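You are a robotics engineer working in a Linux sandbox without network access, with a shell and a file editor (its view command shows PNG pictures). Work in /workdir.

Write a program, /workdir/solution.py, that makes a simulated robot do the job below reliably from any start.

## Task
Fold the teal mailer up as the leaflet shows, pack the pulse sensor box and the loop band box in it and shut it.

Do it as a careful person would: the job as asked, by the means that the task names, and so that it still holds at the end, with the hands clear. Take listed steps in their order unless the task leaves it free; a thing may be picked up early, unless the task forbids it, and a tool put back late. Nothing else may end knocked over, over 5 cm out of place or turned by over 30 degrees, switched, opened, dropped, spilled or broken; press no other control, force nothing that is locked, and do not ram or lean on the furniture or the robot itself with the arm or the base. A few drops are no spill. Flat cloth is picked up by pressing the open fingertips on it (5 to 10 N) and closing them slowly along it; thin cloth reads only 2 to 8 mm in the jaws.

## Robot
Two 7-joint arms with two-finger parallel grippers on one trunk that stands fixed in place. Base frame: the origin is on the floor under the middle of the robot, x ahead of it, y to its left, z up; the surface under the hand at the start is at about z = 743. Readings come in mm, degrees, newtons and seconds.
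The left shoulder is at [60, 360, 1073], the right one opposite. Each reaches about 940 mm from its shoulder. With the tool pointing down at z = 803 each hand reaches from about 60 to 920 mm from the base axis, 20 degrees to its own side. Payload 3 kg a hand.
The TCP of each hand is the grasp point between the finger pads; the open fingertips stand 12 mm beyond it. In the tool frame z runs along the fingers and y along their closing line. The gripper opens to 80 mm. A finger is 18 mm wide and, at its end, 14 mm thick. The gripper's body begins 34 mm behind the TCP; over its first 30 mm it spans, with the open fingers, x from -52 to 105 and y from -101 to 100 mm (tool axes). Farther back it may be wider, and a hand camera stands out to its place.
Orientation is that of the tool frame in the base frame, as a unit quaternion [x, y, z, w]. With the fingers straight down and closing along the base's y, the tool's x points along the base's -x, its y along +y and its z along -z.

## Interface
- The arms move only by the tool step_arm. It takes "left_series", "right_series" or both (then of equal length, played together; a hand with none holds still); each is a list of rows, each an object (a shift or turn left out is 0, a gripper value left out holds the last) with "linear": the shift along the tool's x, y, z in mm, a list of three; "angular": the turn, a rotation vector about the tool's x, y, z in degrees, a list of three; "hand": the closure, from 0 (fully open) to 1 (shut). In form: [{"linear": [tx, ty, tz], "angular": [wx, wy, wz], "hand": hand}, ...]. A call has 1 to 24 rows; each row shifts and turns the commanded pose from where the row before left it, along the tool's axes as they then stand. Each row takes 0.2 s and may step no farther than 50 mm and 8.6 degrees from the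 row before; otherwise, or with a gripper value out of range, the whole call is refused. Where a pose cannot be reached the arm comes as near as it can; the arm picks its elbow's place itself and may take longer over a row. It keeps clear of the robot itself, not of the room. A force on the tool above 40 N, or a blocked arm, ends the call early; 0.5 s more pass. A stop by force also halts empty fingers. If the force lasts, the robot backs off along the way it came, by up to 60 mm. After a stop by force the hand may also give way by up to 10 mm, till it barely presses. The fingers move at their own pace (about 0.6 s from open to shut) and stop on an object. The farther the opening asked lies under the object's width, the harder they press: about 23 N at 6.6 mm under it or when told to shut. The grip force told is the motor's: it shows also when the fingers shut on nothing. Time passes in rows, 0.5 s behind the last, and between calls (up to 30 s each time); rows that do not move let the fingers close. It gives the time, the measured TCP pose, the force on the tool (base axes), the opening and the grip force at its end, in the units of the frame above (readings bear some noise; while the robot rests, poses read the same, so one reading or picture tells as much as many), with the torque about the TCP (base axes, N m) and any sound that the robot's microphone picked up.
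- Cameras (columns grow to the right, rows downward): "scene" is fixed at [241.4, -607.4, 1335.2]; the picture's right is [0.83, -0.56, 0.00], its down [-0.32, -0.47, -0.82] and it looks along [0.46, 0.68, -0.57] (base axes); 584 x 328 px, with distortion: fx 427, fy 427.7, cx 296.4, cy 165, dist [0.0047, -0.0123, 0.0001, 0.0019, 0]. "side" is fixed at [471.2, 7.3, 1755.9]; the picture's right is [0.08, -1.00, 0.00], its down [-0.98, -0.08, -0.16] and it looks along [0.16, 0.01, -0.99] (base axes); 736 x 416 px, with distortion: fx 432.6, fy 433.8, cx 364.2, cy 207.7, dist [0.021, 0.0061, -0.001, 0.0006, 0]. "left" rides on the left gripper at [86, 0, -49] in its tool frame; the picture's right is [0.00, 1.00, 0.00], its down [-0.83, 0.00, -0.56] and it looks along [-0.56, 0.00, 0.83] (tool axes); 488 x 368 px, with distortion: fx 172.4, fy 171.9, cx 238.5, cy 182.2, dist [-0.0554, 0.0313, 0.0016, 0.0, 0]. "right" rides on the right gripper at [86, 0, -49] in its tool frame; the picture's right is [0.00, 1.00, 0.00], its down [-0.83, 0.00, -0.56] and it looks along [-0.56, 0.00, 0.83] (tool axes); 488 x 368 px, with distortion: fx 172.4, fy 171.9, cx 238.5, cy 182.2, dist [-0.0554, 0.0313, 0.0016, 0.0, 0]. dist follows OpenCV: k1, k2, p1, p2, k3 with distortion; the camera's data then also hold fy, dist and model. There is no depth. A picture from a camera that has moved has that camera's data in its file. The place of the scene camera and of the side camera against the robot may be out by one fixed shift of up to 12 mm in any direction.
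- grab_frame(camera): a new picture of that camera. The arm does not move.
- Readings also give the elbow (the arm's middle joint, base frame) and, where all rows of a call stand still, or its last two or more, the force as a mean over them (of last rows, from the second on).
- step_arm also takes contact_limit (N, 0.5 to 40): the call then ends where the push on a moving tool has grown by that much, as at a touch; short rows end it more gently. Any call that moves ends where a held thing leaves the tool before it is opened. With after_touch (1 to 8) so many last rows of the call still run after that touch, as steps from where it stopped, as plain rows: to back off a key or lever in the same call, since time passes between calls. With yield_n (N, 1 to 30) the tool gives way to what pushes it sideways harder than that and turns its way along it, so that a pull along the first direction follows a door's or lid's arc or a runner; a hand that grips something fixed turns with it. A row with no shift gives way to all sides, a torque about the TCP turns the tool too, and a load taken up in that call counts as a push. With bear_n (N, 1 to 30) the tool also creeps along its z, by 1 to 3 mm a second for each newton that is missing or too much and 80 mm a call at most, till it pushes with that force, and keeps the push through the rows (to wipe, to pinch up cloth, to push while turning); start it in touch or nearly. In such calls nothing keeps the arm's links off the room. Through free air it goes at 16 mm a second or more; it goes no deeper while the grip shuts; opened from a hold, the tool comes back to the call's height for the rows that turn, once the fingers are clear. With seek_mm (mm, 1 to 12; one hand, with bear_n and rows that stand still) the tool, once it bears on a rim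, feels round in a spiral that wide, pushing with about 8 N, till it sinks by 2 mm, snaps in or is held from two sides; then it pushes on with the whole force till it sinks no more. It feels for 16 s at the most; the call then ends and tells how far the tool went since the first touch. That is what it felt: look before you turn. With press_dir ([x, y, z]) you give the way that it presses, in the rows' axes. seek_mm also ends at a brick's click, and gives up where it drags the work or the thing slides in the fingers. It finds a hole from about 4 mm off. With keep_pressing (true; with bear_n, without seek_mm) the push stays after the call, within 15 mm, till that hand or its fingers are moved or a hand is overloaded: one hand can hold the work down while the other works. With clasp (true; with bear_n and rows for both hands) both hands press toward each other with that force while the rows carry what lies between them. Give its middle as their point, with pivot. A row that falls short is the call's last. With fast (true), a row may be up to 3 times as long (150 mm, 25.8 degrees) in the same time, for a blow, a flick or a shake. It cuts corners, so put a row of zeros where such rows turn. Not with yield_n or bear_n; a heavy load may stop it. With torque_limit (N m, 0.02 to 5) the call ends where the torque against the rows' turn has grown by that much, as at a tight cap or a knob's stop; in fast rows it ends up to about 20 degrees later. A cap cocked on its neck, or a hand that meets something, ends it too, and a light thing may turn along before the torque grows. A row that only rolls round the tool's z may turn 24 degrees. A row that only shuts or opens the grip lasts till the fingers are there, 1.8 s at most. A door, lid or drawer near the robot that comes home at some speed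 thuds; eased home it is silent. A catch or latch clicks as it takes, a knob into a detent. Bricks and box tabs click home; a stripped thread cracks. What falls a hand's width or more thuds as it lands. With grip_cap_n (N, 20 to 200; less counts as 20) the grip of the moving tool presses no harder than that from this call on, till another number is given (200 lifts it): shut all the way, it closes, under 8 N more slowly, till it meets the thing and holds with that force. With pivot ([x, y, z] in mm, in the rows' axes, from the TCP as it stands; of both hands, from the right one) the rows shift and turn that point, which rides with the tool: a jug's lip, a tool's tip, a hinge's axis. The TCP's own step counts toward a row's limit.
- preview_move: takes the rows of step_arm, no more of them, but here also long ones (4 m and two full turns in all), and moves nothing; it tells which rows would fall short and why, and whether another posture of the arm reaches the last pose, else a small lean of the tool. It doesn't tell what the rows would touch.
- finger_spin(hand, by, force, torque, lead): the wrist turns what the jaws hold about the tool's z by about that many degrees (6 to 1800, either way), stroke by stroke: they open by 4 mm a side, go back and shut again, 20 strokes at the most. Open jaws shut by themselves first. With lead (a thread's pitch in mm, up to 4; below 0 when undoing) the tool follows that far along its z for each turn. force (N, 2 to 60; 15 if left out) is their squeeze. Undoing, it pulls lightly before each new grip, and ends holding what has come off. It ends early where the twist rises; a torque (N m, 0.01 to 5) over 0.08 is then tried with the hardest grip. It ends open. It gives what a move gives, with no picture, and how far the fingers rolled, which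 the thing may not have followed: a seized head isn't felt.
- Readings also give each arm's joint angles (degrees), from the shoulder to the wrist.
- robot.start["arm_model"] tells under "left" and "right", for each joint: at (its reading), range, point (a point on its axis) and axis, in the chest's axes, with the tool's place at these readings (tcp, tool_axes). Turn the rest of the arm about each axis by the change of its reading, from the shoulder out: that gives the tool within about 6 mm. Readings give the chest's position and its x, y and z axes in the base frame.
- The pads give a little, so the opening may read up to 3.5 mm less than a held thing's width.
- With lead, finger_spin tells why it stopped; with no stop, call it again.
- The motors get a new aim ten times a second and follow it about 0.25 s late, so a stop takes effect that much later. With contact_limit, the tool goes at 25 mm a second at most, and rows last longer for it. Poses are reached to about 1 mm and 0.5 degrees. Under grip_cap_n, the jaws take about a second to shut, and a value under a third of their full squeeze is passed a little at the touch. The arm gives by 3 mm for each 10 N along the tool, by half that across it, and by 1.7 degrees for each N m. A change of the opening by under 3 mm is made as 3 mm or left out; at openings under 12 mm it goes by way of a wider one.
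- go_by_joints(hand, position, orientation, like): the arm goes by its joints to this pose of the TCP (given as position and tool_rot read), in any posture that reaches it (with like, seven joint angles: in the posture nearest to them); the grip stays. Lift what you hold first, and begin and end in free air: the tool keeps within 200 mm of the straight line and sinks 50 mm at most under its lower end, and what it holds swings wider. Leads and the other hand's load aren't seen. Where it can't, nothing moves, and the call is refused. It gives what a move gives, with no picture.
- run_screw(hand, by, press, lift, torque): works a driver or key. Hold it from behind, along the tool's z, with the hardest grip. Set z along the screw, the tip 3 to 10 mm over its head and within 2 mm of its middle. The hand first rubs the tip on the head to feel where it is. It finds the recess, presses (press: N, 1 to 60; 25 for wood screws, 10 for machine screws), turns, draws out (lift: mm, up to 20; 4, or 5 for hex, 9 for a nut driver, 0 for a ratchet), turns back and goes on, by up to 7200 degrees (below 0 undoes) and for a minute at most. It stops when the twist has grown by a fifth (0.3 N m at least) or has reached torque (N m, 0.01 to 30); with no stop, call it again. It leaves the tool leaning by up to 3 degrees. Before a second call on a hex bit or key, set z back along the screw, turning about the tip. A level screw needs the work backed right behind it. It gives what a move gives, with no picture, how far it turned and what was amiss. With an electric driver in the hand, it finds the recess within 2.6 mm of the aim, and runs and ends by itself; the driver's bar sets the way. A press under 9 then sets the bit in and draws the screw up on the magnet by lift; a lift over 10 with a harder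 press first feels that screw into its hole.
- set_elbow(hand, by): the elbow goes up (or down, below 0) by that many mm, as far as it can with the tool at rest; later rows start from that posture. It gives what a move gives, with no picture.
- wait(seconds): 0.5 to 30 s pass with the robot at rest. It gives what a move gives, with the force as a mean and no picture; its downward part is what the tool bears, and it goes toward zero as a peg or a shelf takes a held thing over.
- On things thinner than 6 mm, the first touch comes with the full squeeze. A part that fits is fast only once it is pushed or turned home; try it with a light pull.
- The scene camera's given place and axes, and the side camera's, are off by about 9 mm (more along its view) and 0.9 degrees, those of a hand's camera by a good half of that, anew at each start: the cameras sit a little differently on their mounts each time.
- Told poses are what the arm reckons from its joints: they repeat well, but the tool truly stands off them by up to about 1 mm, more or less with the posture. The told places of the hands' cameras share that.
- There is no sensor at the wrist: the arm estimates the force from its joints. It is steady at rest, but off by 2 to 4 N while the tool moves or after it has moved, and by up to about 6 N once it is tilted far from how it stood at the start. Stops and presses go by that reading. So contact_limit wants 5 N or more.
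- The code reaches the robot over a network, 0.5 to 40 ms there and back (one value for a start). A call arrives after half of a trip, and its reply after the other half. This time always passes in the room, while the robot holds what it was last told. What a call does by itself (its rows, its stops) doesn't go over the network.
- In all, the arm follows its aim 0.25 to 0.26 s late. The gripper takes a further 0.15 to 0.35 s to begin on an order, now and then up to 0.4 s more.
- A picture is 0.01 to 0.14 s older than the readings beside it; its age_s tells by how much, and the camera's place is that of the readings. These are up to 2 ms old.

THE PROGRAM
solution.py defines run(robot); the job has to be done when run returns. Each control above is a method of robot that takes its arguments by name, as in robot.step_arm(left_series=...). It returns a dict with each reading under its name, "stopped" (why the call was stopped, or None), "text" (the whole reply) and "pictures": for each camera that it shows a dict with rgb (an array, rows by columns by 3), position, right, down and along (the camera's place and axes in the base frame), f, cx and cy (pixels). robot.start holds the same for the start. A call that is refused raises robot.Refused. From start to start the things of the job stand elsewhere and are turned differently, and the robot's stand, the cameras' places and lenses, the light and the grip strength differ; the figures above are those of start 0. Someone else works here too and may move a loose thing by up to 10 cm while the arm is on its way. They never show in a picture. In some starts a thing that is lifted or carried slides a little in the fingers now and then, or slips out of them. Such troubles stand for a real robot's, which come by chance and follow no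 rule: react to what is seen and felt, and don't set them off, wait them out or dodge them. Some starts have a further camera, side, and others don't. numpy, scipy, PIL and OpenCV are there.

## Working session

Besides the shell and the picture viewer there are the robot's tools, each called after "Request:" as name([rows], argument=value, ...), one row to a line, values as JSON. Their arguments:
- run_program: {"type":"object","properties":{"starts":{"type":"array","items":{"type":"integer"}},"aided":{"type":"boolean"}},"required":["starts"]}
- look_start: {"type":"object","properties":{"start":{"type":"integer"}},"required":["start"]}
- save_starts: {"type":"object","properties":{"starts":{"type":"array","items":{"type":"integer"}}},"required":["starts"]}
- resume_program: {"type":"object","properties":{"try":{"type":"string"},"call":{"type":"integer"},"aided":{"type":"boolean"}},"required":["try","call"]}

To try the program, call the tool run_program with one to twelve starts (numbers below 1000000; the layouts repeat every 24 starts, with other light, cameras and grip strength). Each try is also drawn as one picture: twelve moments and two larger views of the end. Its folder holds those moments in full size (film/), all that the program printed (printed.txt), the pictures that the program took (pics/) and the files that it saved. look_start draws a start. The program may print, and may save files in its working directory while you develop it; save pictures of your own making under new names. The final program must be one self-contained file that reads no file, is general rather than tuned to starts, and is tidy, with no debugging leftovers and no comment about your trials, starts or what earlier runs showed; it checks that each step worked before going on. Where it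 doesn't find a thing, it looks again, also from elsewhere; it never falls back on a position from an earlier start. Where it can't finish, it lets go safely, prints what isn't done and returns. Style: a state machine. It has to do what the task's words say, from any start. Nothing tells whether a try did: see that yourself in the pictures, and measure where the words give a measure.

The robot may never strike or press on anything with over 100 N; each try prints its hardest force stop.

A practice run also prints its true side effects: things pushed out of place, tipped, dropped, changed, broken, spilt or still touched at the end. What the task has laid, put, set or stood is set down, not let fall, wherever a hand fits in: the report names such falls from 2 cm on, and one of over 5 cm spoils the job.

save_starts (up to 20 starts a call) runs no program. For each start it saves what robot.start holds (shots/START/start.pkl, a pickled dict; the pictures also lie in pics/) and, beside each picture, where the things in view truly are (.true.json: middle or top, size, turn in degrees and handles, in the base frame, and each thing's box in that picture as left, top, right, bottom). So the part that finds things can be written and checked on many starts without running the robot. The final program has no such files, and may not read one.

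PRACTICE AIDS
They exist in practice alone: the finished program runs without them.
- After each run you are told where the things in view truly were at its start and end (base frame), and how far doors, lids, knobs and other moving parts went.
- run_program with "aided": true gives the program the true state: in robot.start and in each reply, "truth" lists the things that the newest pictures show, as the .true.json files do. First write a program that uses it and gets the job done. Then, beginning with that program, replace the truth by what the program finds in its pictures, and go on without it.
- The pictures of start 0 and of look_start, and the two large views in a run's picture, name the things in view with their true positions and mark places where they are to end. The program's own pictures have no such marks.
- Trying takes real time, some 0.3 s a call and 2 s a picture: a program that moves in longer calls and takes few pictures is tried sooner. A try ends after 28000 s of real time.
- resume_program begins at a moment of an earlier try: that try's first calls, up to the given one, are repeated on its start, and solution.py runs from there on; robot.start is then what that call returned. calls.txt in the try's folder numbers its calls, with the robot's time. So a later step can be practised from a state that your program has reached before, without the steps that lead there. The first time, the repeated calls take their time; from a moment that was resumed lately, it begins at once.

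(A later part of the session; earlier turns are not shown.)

```bash
cd /workdir && wc -l dev/*.py && grep -n "def " dev/job.py
```

```text
    12 dev/cam.py
    26 dev/chk.py
   208 dev/core.py
     7 dev/data.py
    90 dev/dbg.py
    58 dev/dry.py
    29 dev/e1.py
    48 dev/e2.py
    15 dev/e3.py
    22 dev/ev.py
    20 dev/ev2.py
    12 dev/evb.py
   297 dev/eyes.py
    43 dev/eyes_v1.py
    20 dev/geo.py
    17 dev/handv.py
   845 dev/job.py
   477 dev/job_v1.py
   540 dev/job_v2.py
    15 dev/m.py
    70 dev/model.py
    12 dev/mont.py
    13 dev/o2.py
    19 dev/ortho.py
     9 dev/ov.py
    14 dev/reach.py
    11 dev/sum.py
    14 dev/tops.py
    14 dev/tops2.py
    10 dev/tr.py
    10 dev/trace.py
    10 dev/tri.py
     4 dev/up.py
    15 dev/x1.py
    13 dev/x2.py
     9 dev/x3.py
    17 dev/x4.py
    23 dev/x5.py
    66 dev/xlib.py
  3154 total
14:def both(angles):
18:def reach_to(hand, place):
22:def pad(finger, opening):
27:def nail(finger, opening):
36:    def __init__(self, robot):
54:    def edge_x(self, y):
57:    def depth_of(self, place):
61:    def edge_frame(self, depth, y):
65:    def off_walls(self, y, gap):
68:    def work_frame(self, y=-70):
76:    def each(self, path, hands=HANDS, frame=None):
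82:    def hand_for(self, box):
85:    def above(self, hand, place, w, opening=None):
93:    def rise(self, height, hands=HANDS):
97:    def beside(self, place, R, hands=HANDS):
102:    def stand_by(self, hands=HANDS):
107:    def retreat(self):
117:    def view(self, hand):
121:    def look_down(self, x, y, w, camera):
129:    def look_across(self, v=-100, w=160):
136:    def look(self):
150:    def see_box(self, name, views):
158:    def find_box(self, name):
172:    def approach_box(self, hand, name, poses):
185:    def lies_inside(self, name, middle=0, reach=88):
192:    def hold_flap(self, hand, u, opening, depth):
194:        def press(w):
199:    def hold_floor(self, hand, u, twist, depth):
201:        def press(w, twist=0, v=0):
206:    def hold_side(self, hand):
208:        def clamp(w, opening):
214:    def pick_box(self, hand, name):
216:        def grasp(box, gap):
228:    def holds(self, hand):
231:    def shift_box(self, hand, name, spot):
233:        def over(box, gap, opening=WIDE):
248:    def survey(self):
273:    def clear_space(self):
290:    def plan_drag(self):
312:    def drag(self, spots, route):
314:        def poses(frames, w):
325:    def lies_square(self, slack=1):
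330:    def arrange(self):
340:    def behind_lid(self, angle, out=0):
346:    def raise_back(self):
348:        def seesaw(w):
352:        def scoop(angle, swing):
380:    def raise_front(self):
382:        def fork(angle, opening, r=49):
403:    def press_crease(self, push):
410:    def crease_front(self):
411:        def push(angle):
428:    def crease_back(self):
429:        def push(angle, r=50):
455:    def ears_under(self, angle):
460:    def bend_ears(self):
462:        def poke(end, u, v):
484:    def crease_ears(self):
486:        def push(u, opening, w=36):
489:        def nudge(end, u, v):
513:    def overhang_sides(self):
515:        def behind(frame, v, w):
527:    def raise_sides(self):
529:        def edge(angle, r, v=-35, up=0):
552:    def roll_sides(self):
554:        def upright(angle, out=0):
558:        def over(angle):
582:    def roll_again(self, hand):
584:        def over_bend(angle, gap=0, opening=56):
598:    def astride(self, u, w, opening, lean=0):
602:    def note_latched(self, hand):
610:    def pinch_wall(self, hand):
623:    def latch(self, hand):
625:        def move(speed, *poses):
648:    def pack(self):
666:        def carry(u, v, bottom):
688:    def clear_wall(self, hand):
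690:        def over(u, v, w):
699:    def fold_wings(self):
701:        def sweep(angle, r=43):
705:        def pinch(u, gap, opening):
727:    def open_lid(self, tilt, tuck):
729:        def under(tilt, u=58, gap=14):
741:    def bend_tuck(self, tilt, tuck):
743:        def fork(angle, reach, opening):
754:    def shut_lid(self):
756:        def hold(w):
759:        def folded(tilt, tuck=0):
762:        def on_tuck(tilt, tuck, reach, opening, shift=(0, 0, 0)):
766:        def on_edge(more_tilt, bend, press):
769:        def on_lid(tilt):
772:        def press_home():
831:def run(robot):
```

```bash
cd /workdir && cat dev/core.py && sed -n 1,345p dev/job.py
```

```text
"""Fold the teal mailer, pack the two small boxes in it and shut it.

Lengths are in mm and angles in degrees. Most poses are given in the mailer's
frame: the origin lies on the table under the middle of its floor, u points to
its right, v toward its lid and w up.
"""
import re
from collections import Counter, namedtuple
from contextlib import suppress

import cv2
import numpy as np
from scipy.optimize import least_squares
from scipy.spatial.transform import Rotation

HANDS = ('left', 'right')
SIDE = {'left': -1, 'right': 1}
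TIP = 12.5          # fingertip beyond the TCP
FINGER = 13.5       # thickness of a fingertip
HALF_FINGER = 8.5   # half of its width
WIDE = 80.0
EASY_POSTURE = [0, 0, 0, 140, 37, 40, 0]

Pose = namedtuple('Pose', 'p R opening', defaults=[None])


class Trouble(Exception):
    """A step did not go as it should."""


def cos(degrees):
    return np.cos(np.radians(degrees))


def sin(degrees):
    return np.sin(np.radians(degrees))


def wrap(degrees, period=360):
    return (degrees + period / 2) % period - period / 2


def heading(vector):
    return np.degrees(np.arctan2(vector[1], vector[0]))


def rot(axis, degrees):
    return cv2.Rodrigues(np.array(axis, float) * np.radians(degrees))[0]


def tool(camera, lean=0, toward=0):
    """Fingers down with the camera at a heading, then leant toward a heading."""
    down = rot([0, 0, 1], camera) @ np.diag([1., -1, -1])
    return rot([-sin(toward), cos(toward), 0], lean) @ down


def between(first, last, count):
    return np.linspace(first, last, count + 1)[1:]


def step(start, end):
    """The shift and the turn from one pose to another, in the axes of the first."""
    return (end.p - start.p) @ start.R, Rotation.from_matrix(start.R.T @ end.R).as_rotvec(degrees=True)


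def blend(starts, ends, count):
    """So many even rows from one pose of each hand to another."""
    steps = {hand: step(starts[hand], end) for hand, end in ends.items()}
    return [{hand: Pose(starts[hand].p + starts[hand].R @ shift * part, starts[hand].R @ rot(twist, part),
                        ends[hand].opening) for hand, (shift, twist) in steps.items()}
            for part in between(0, 1, max(1, int(np.ceil(count - 1e-6))))]


def lowest(pose, opening):
    """The height of the lowest corner of a hand."""
    corners = [(x * HALF_FINGER, y * (opening / 2 + FINGER), TIP) for x in (-1, 1) for y in (-1, 1)]
    corners += [(x * 21, y * 102, -40) for x in (-1, 1) for y in (-1, 1)] + [(-52, 0, -44), (95, 0, -50)]
    return pose.p[2] + min(corners @ pose.R[2])


class Frame:
    """A level frame on the table, in which poses of the hands are given."""

    def __init__(self, x, y, z, yaw=0):
        self.origin = np.array([x, y, z], float)
        self.yaw = yaw
        self.R = rot([0, 0, 1], yaw)

    def world(self, points):
        return self.origin + np.asarray(points, float) @ self.R.T

    def local(self, points):
        return (np.asarray(points, float) - self.origin) @ self.R

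    def pose(self, place, R, spot=(0, 0, TIP), opening=None):
        """The pose that brings a spot of the tool to a place of this frame."""
        return Pose(self.world(np.array(place, float) - R @ spot), self.R @ R, opening)


def mirrored(frame, pose):
    """The left hand's counterpart of a pose of the right hand."""
    flip = frame.R @ np.diag([-1., 1, 1]) @ frame.R.T
    return Pose(frame.origin + flip @ (pose.p - frame.origin), flip @ pose.R @ np.diag([1., -1, 1]), pose.opening)


class Arms:
    """Moves the hands along waypoints."""

    def __init__(self, robot):
        self.robot = robot
        self.reply = robot.start
        self.table = 755
        self.clicks = 0
        self.aim = {hand: self.pose(hand) for hand in HANDS}

    def pose(self, hand):
        R = Rotation.from_quat(self.reply[hand + '_tool_rot']).as_matrix()
        return Pose(np.array(self.reply[hand + '_position'], float), R)

    def opening(self, hand):
        return self.reply[hand + '_gripper_width']

    def lag(self, hand):
        """How far the hand is held back from where it aims."""
        return self.pose(hand).p - self.aim[hand].p

    def shifted(self, hand, shift=(0, 0, 0), opening=None):
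        return Pose(self.aim[hand].p + shift, self.aim[hand].R, opening)

    def rows(self, paths, speed, turn):
        """The poses of the hands for each row along the paths; near the table they sink slowly."""
        widest = {hand: max(self.opening(hand), *(pose.opening or 0 for pose in path)) for hand, path in paths.items()}
        rows = [self.aim]
        for k in range(max(map(len, paths.values()))):
            goals = {hand: path[min(k, len(path) - 1)] for hand, path in paths.items()}
            seconds = max(max(np.linalg.norm(step(rows[-1][hand], goal), axis=1) / (speed, turn))
                          for hand, goal in goals.items())
            for row in blend(rows[-1], goals, seconds / 0.2):
                heights = [[min(lowest(at[hand], widest[hand]), self.table + 25) for at in (rows[-1], row)] for hand in row]
                rows += blend(rows[-1], row, max(before - after for before, after in heights) / 5)
        return rows[1:]

    def go(self, paths, speed=240, turn=42):
        """Play a pose or a list of poses for each hand named."""
        rows = self.rows({hand: [path] if isinstance(path, Pose) else path
                          for hand, path in paths.items()}, speed, turn)
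        jolts = 0
        while rows:
            series = {hand: [] for hand in rows[0]}
            for row in rows[:24]:
                for hand, pose in row.items():
                    shift, twist = step(self.aim[hand], pose)
                    series[hand].append({'linear': shift.tolist(), 'angular': twist.tolist()})
                    if pose.opening is not None:
                        series[hand][-1]['hand'] = float(np.clip(1 - pose.opening / WIDE, 0, 1))
                self.aim.update(row)
            self.reply = self.robot.step_arm(**{hand + '_series': series[hand] for hand in series})
            self.clicks += str(self.reply.get('heard')).count('click')
            fault = self.reply['stopped'] or ('out of reach' in self.reply['text'] and 'out of reach')
            if not fault:
                rows = rows[24:]
                continue
            wanted, self.aim = self.aim, {hand: self.pose(hand) for hand in HANDS}
            # Card that slides out of the fingers, or jolts a hand that holds still, is no reason to stop.
            stop = re.search(r'row (\d+) \((\w+) hand\)', fault)
            jolts += 'left the tool' not in fault
            if not stop or jolts > 2 or ('left the tool' not in fault and stop[2] in paths):
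                raise Trouble(f'a move ended early: {fault}')
            rows = [{**wanted, **row} for row in rows[min(int(stop[1]), len(rows)) - 1:]]
            rows[:1] = self.rows({hand: [pose] for hand, pose in rows[0].items()}, 15, turn)

    def fly(self, paths, speed=240):
        """Go through poses in free air, waiting at each for the fingers, and count on from where the hands truly are."""
        paths = {hand: [path] if isinstance(path, Pose) else path for hand, path in paths.items()}
        openings = {hand: self.opening(hand) for hand in paths}
        padded = {hand: [] for hand in paths}
        for k in range(max(map(len, paths.values()))):
            goals = {hand: path[min(k, len(path) - 1)] for hand, path in paths.items()}
            wanted = {hand: openings[hand] if goal.opening is None else goal.opening for hand, goal in goals.items()}
            moving = any(abs(wanted[hand] - openings[hand]) > 3 for hand in paths)
            openings = wanted
            for hand, goal in goals.items():
                padded[hand] += [goal] * (5 if moving else 1)
        self.go(padded, speed)
        self.aim.update({hand: self.pose(hand) for hand in paths})

    def unwind(self, hand):
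        """Bring an elbow that has drifted sideways back over its shoulder, with the hand in its place."""
        if abs(self.reply[hand + '_joint angles'][2]) > 20:
            with suppress(self.robot.Refused):
                self.reply = self.robot.go_by_joints(hand=hand, position=self.reply[hand + '_position'],
                                                     orientation=self.reply[hand + '_tool_rot'], like=EASY_POSTURE)
                self.aim[hand] = self.pose(hand)

    def feel_down(self, hand, depth):
        """Lower a hand bit by bit, till it presses lightly on something or has gone this deep."""
        for _ in range(int(depth / 1.5)):
            self.go({hand: self.shifted(hand, [0, 0, -1.5])})
            if self.lag(hand)[2] > 2:
                break

    def grip(self, hand, opening):
        self.go({hand: self.shifted(hand, opening=opening)})

    def wait(self, seconds):
        self.reply = self.robot.wait(seconds=seconds)


MIDDLE = np.array([0, 45, 0.])  # the flat blank lies within BLANK_RADIUS of this point
BLANK_RADIUS = 245
DRAG_SPOTS = [((-193, 0), (193, 0)), ((0, -87), (0, 255)), ((-120, -85), (110, 182)), ((120, -85), (-110, 182))]
LIFT_SPOT = np.array([81, 248, 0.])  # where the far end of the flat blank is lifted
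HEEL = (-HALF_FINGER, 0, TIP)   # the lowest corner of a fingertip when the camera leans upward
SET_TIME = 25                   # seconds for which an over-bent crease is held
OTHER = {'left': 'right', 'right': 'left'}
SHOULDERS = {'left': np.array([60, 360]), 'right': np.array([60, -360])}
LOOKOUTS = [(700, 190, 260, 180), (600, 280, 280, 255), (640, 170, 330, 200), (700, 430, 280, 180)]
SIDE_PARTS = ('outer wall', 'wall top', 'inner wall')
LID_PARTS = ('lid', 'tuck flap', 'left lid wing', 'right lid wing')


def both(angles):
    return {f'{hand} {name}': angle for name, angle in angles.items() for hand in HANDS}


def reach_to(hand, place):
    return np.linalg.norm(place[:2] - SHOULDERS[hand])


def pad(finger, opening):
    """The lower edge of a finger's pad; finger is its side along the tool's y."""
    return 0, finger * opening / 2, TIP


def nail(finger, opening):
    """The lower edge of a finger's back."""
    return 0, finger * (opening / 2 + FINGER), TIP


class Job:
    """The states of the job. Each looks whether its goal is reached and then names the next
    state; otherwise it works toward the goal and names itself, so that the work is checked."""

    def __init__(self, robot):
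        self.robot = robot
        self.arms = Arms(robot)
        self.go, self.fly = self.arms.go, self.arms.fly
        self.room = Frame(0, 0, 740)
        self.frame = None
        self.angles = dict.fromkeys(CREASES, 0.)
        self.meant = {}     # the angles that the work since the last look should have left
        self.loose = CREASES
        self.edge = None
        self.ends = np.array([-700, 700])   # y of the table's right and left end, where the room's walls are
        self.boxes = {}
        self.mounts = {hand: np.zeros(6) for hand in HANDS}
        self.views, self.seen_at = [], None
        self.latched = set()

    # Places and postures

    def edge_x(self, y):
        return self.edge[0] + self.edge[1] * y

    def depth_of(self, place):
        """How far a place lies behind the table's edge."""
        return place[0] - self.edge_x(place[1])

    def edge_frame(self, depth, y):
        """A frame that is square to the table's edge, this far behind it."""
        return Frame(self.edge_x(y) + depth, y, self.room.origin[2], -90 - np.degrees(np.arctan(self.edge[1])))

    def off_walls(self, y, gap):
        return np.clip(y, *(self.ends + [gap, -gap]))

    def work_frame(self, y=-70):
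        """The place for the work, with room for the wrists at both sides. On a far table it lies
        nearer to the edge and turned to the right, so that the right hand reaches the tuck flap."""
        y = self.off_walls(y, 540)
        far = np.interp(reach_to('right', self.edge_frame(85, y).world(LIFT_SPOT)), (795, 845), (0, 1))
        frame = self.edge_frame(85 - 20 * far, y)
        return Frame(*frame.origin, frame.yaw - 8 * far)

    def each(self, path, hands=HANDS, frame=None):
        """A path of the right hand, for that hand, mirrored for the left one, or both."""
        path = [path] if isinstance(path, Pose) else path
        return {hand: [pose if hand == 'right' else mirrored(frame or self.frame, pose) for pose in path]
                for hand in hands}

    def hand_for(self, box):
        return 'left' if box.frame.origin[1] > self.frame.world(MIDDLE)[1] else 'right'

    def above(self, hand, place, w, opening=None):
        """A hand over a place on the table, leaning toward its shoulder, or away from the folded mailer if that is near."""
        u, v, _ = self.frame.local(place)
        if self.latched and abs(u) < 220:
            return {hand: self.frame.pose([u, v, w + 4], tool(90 + 90 * SIDE[hand], 45 * SIDE[hand], 0), opening=opening)}
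        R = tool(180, np.interp(reach_to(hand, place), (780, 880), (12, 25)), heading(SHOULDERS[hand] - place[:2]))
        return {hand: self.room.pose([*place[:2], w], R, opening=opening)}

    def rise(self, height, hands=HANDS):
        self.go({hand: self.arms.shifted(hand, [0, 0, max(0, height - self.room.local(self.arms.aim[hand].p)[2])])
                 for hand in hands})

    def beside(self, place, R, hands=HANDS):
        """Open hands at either side of the work place."""
        frame = Frame(*self.work_frame(np.clip(self.frame.origin[1], -170, 30)).origin, -90)
        return self.each(frame.pose(place, R, opening=WIDE), hands, frame)

    def stand_by(self, hands=HANDS):
        self.fly(self.beside([260, -40, 130], tool(-120, 20, 0), hands))
        for hand in hands:
            self.arms.unwind(hand)

    def retreat(self):
        """Let go and get the hands clear, as far as they can, after a step has gone wrong."""
        with suppress(Trouble, self.robot.Refused):
            self.fly({hand: self.arms.shifted(hand, opening=min(WIDE, self.arms.opening(hand) + 15)) for hand in HANDS})
            self.go({hand: self.arms.shifted(hand, -60 * self.arms.aim[hand].R[:, 2]) for hand in HANDS}, speed=60)
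        with suppress(Trouble, self.robot.Refused):
            self.rise(160)

    # Seeing

    def view(self, hand):
        return View(self.robot.grab_frame(camera=hand)['pictures'][hand],
                    self.arms.pose(hand), self.arms.opening(hand), self.mounts[hand])

    def look_down(self, x, y, w, camera):
        """Pictures of the table from high above."""
        self.rise(w)
        self.fly({hand: self.room.pose([x, -side * y, w], tool(-side * camera, 28, 180 - side * camera), opening=WIDE)
                  for hand, side in SIDE.items()})
        self.arms.wait(0.5)
        return [self.view(hand) for hand in HANDS]

    def look_across(self, v=-100, w=160):
        """Pictures of the work place from its left and its right."""
        self.stand_by()
        self.fly(self.beside([215, v, w], tool(176, 72, -4)))
        self.arms.wait(0.5)
        return [self.view(hand) for hand in HANDS]

    def look(self):
        """Find the mailer and the angles of its creases anew."""
        if self.seen_at == self.arms.reply['clock']:
            return
        for v, w in ((-100, 160), (-50, 200)):
            self.views = self.look_across(v, w)
            mailer = Mailer(self.frame, self.angles).followed(self.views, self.meant, self.loose)
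            self.say(f'see {mailer.agreement(self.views):.2f}', mailer)
            if mailer.agreement(self.views) > 0.45:
                self.frame, self.angles, self.meant = mailer.frame, mailer.angles, {}
                self.seen_at = self.arms.reply['clock']
                return
        raise Trouble('the mailer cannot be made out')

    def see_box(self, name, views):
        boxes = [fit_box(view, name, self.room.origin[2]) for view in views]
        boxes = [box for box in boxes if box and box.misfit < 0.06]
        if not boxes:
            return None
        self.boxes[name] = min(boxes, key=lambda box: box.misfit)
        return self.boxes[name]

    def find_box(self, name):
        """Look for a box where it was last seen, and then all over the table."""
        if name in self.boxes:
            hand = self.hand_for(self.boxes[name])
            self.stand_by([hand])
            self.fly(self.above(hand, self.boxes[name].frame.origin, 140))
            if self.see_box(name, [self.view(hand)]):
                return self.boxes[name]
        for lookout in LOOKOUTS:
            if self.see_box(name, self.look_down(*lookout)):
                self.fly(self.beside([260, -40, 260], tool(-90)))
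                return self.boxes[name]
        raise Trouble(f'the {name} is nowhere to be seen')

    def approach_box(self, hand, name, poses):
        """Go to the poses over a box, and follow it if it has been moved meanwhile."""
        for _ in range(3):
            aimed = self.boxes[name]
            self.fly({hand: [poses(aimed, gap)[hand] for gap in (70, 25)]})
            box = self.see_box(name, [self.view(hand)])
            if box and np.linalg.norm(box.frame.origin - aimed.frame.origin) < 12:
                return box
            self.rise(150, [hand])
            if not self.see_box(name, [self.view(hand)]):
                break
        raise Trouble(f'the {name} is no longer where it was')

    def lies_inside(self, name, middle=0, reach=88):
        """Whether a box shows in the mailer, within reach of this u."""
        inside = self.frame.world(np.mgrid[middle - reach:middle + reach + 1:2, -52:53:2, 20:21].T[0])
        return max(view.sample(box_colour(view, name), inside).mean() for view in self.views) > 0.03

    # Holding

    def hold_flap(self, hand, u, opening, depth):
        """Press a flat side flap down with both fingertips."""
        def press(w):
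            return self.frame.pose([u, 0, w], tool(180, 38, 0), HEEL, opening)
        self.fly(self.each([self.frame.pose([230, 0, 70], tool(180, 38, 0), HEEL, opening), press(30), press(8)], [hand]))
        self.go(self.each(press(-depth), [hand]), speed=8)

    def hold_floor(self, hand, u, twist, depth):
        """Press the floor down; twisted, the hand's body also props both walls from inside."""
        def press(w, twist=0, v=0):
            return self.frame.pose([u, v, w], tool(-90 - twist), opening=WIDE)
        self.fly(self.each([press(90, v=-40), press(75), press(9), press(8, twist)], [hand]))
        self.go(self.each(press(-depth, twist), [hand]), speed=8)

    def hold_side(self, hand):
        """Take a finished side wall between the fingers and press it on the table."""
        def clamp(w, opening):
            return self.frame.pose([95, -34, w], tool(-90, 14, -90), opening=opening)
        self.stand_by([hand])
        self.fly(self.each([clamp(85, 40), clamp(34, 40), clamp(34, 0)], [hand]))
        self.go(self.each(clamp(27, 0), [hand]), speed=10)

    def pick_box(self, hand, name):
        """Take a box by the top of its long sides, a little toward the camera from its middle."""
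        def grasp(box, gap):
            return {hand: box.frame.pose([-8, 0, box.size[2] + gap], tool(180), opening=WIDE)}
        box = self.approach_box(hand, name, grasp)
        self.go(grasp(box, 12))
        self.go(grasp(box, -4), speed=50)
        if self.arms.lag(hand)[2] > 2.5:
            raise Trouble(f'a finger came down on the {name}')
        self.go(grasp(box, -10), speed=50)
        self.arms.grip(hand, box.size[1] - 5)
        self.arms.wait(0.5)
        self.rise(box.size[2] + 20, [hand])

    def holds(self, hand):
        return self.arms.reply[hand + '_grip_force'] > 4

    def shift_box(self, hand, name, spot):
        """Press lightly on a box and slide it to a spot."""
        def over(box, gap, opening=WIDE):
            return self.above(hand, box.frame.origin, box.size[2] + gap, opening)
        box = self.approach_box(hand, name, over)
        self.fly(over(box, 25, 0))
        self.fly(over(box, 8, 0), speed=50)
        self.arms.feel_down(hand, 15)
        self.say('on box')
        self.go({hand: self.arms.shifted(hand, spot - box.frame.origin)}, speed=40)
        self.say('slid')
        self.rise(140, [hand])
        self.fly({hand: self.arms.shifted(hand, opening=WIDE)})
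        self.see_box(name, [self.view(hand)])

    # Getting ready

    def survey(self):
        """Find the flat blank and the boxes, and measure the table and the cameras' mounts on the blank."""
        mounts = list(self.mounts.values())
        for lookouts in (LOOKOUTS[:2], LOOKOUTS[1:]):
            for mount in mounts:
                mount[:] = 0
            views = [view for lookout in lookouts for view in self.look_down(*lookout)]
            blank = Mailer(Frame(630, -60, 740), self.angles).sought(views, 304, 176)
            blank = blank.refined(views, (8, 6, 4, 4, 3, 2, 1.5), mounts=mounts)
            if blank.agreement(views) < 0.5:
                continue
            self.frame, self.room = blank.frame, Frame(0, 0, blank.frame.origin[2])
            self.edge = table_edge(views, self.room.origin[2])
            self.ends = np.array([table_end(views, self.edge_frame(85, 0), side) for side in (1, -1)])
            for name in BOXES:
                self.see_box(name, views)
            self.views = self.look_across()
            blank = blank.refined(views + self.views, (4, 3, 2, 1.5, 1, 1), mounts=mounts)
            self.say(f'see {blank.agreement(views):.2f} {blank.agreement(self.views):.2f}', blank)
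            if min(blank.agreement(views), blank.agreement(self.views)) > 0.5:
                self.frame, self.room = blank.frame, Frame(0, 0, blank.frame.origin[2])
                self.arms.table, self.seen_at = self.room.origin[2], self.arms.reply['clock']
                return 'clear_space'
        raise Trouble('the flat mailer cannot be made out')

    def clear_space(self):
        """Slide the boxes aside if they lie where the blank or the hands have to go."""
        start, end = self.frame.world(MIDDLE), self.work_frame().world(MIDDLE)
        for name in BOXES:
            box = self.boxes.get(name) or self.find_box(name)
            if min(np.linalg.norm(p - box.frame.origin) for p in np.linspace(start, end, 9)) > BLANK_RADIUS + 110:
                continue
            hand = self.hand_for(box)
            side = SIDE[hand]
            y = (max(-side * start[1], -side * end[1]) + BLANK_RADIUS + 130) * -side
            spot = self.edge_frame(110, self.off_walls(y, 135)).origin
            if np.linalg.norm(spot - box.frame.origin) > 40:
                self.stand_by([hand])
                self.shift_box(hand, name, spot)
                return 'clear_space'
        return 'arrange'

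    def plan_drag(self):
        """Spots to press on and the frames to drag the blank through."""
        now, goal = self.frame, self.work_frame()
        wanted = wrap(goal.yaw - now.yaw)
        stage = goal.world(MIDDLE) + [35, 0, 0]
        plans = []
        for pair in DRAG_SPOTS[:1 if self.angles['back wall'] > 8 else None]:
            spots = sorted((np.append(spot, 0.) for spot in pair), key=lambda spot: -now.world(spot)[1])
            slant = heading(now.R @ (spots[0] - spots[1])) - 90
            turn = np.clip(slant + wanted, -42, 42) - slant
            route = [Frame(*(stage - rot([0, 0, 1], yaw) @ MIDDLE), yaw)
                     for yaw in now.yaw + np.linspace(0, turn, 2 + int(abs(turn) / 10))]
            if abs(wanted) < 15:
                route = []
            if pair is DRAG_SPOTS[0] and abs(turn - wanted) < 1:
                route.append(goal)
            inside = min(map(self.depth_of, now.world(spots)))
            if route:
                plans.append((abs(turn - wanted) + 3 * max(0, abs(slant) - 48) + 5 * max(0, 22 - inside)
                              + 3 * max(0, now.world(spots)[:, 0].max() - 735) - 10 * (route[-1] is goal), spots, route))
        return min(plans, key=lambda plan: plan[0])[1:]

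    def drag(self, spots, route):
        """Press on two spots of the blank and slide it through the frames of a route."""
        def poses(frames, w):
            return {hand: [self.room.pose([*frame.world(spot)[:2], w], tool(side * 115, 20, -side * 65), HEEL, 10)
                           for frame in frames] for (hand, side), spot in zip(SIDE.items(), spots)}
        self.fly(poses([self.frame], 50))
        self.fly(poses([self.frame], 9), speed=100)
        self.go(poses([self.frame], 0), speed=8)
        self.say('pressed')
        self.go(poses(route, 0), speed=40)
        self.frame = route[-1]
        self.rise(80)

    def lies_square(self, slack=1):
        goal = self.work_frame()
        u, v, _ = goal.local(self.frame.origin)
        return max(abs(u) / 30, abs(v) / 7, abs(wrap(self.frame.yaw - goal.yaw)) / 3) < slack

    def arrange(self):
        """Lay the blank square, with its front wall partly over the table's edge."""
        self.look()
        if self.lies_square():
            return 'raise_back'
        self.drag(*self.plan_drag())
        return 'arrange'

    # Front and back walls

    def behind_lid(self, angle, out=0):
        """The right hand's outer finger under the side edge of the tuck flap."""
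        place = place_on('back wall', {'back wall': angle}, LIFT_SPOT + (out, 0, 0))
        swing = np.interp(reach_to('right', self.frame.world(place)), (760, 830), (0, -24))
        return self.frame.pose(place, tool(swing - 90, 55, swing), (HALF_FINGER, -WIDE / 2, TIP - 20), WIDE)
```

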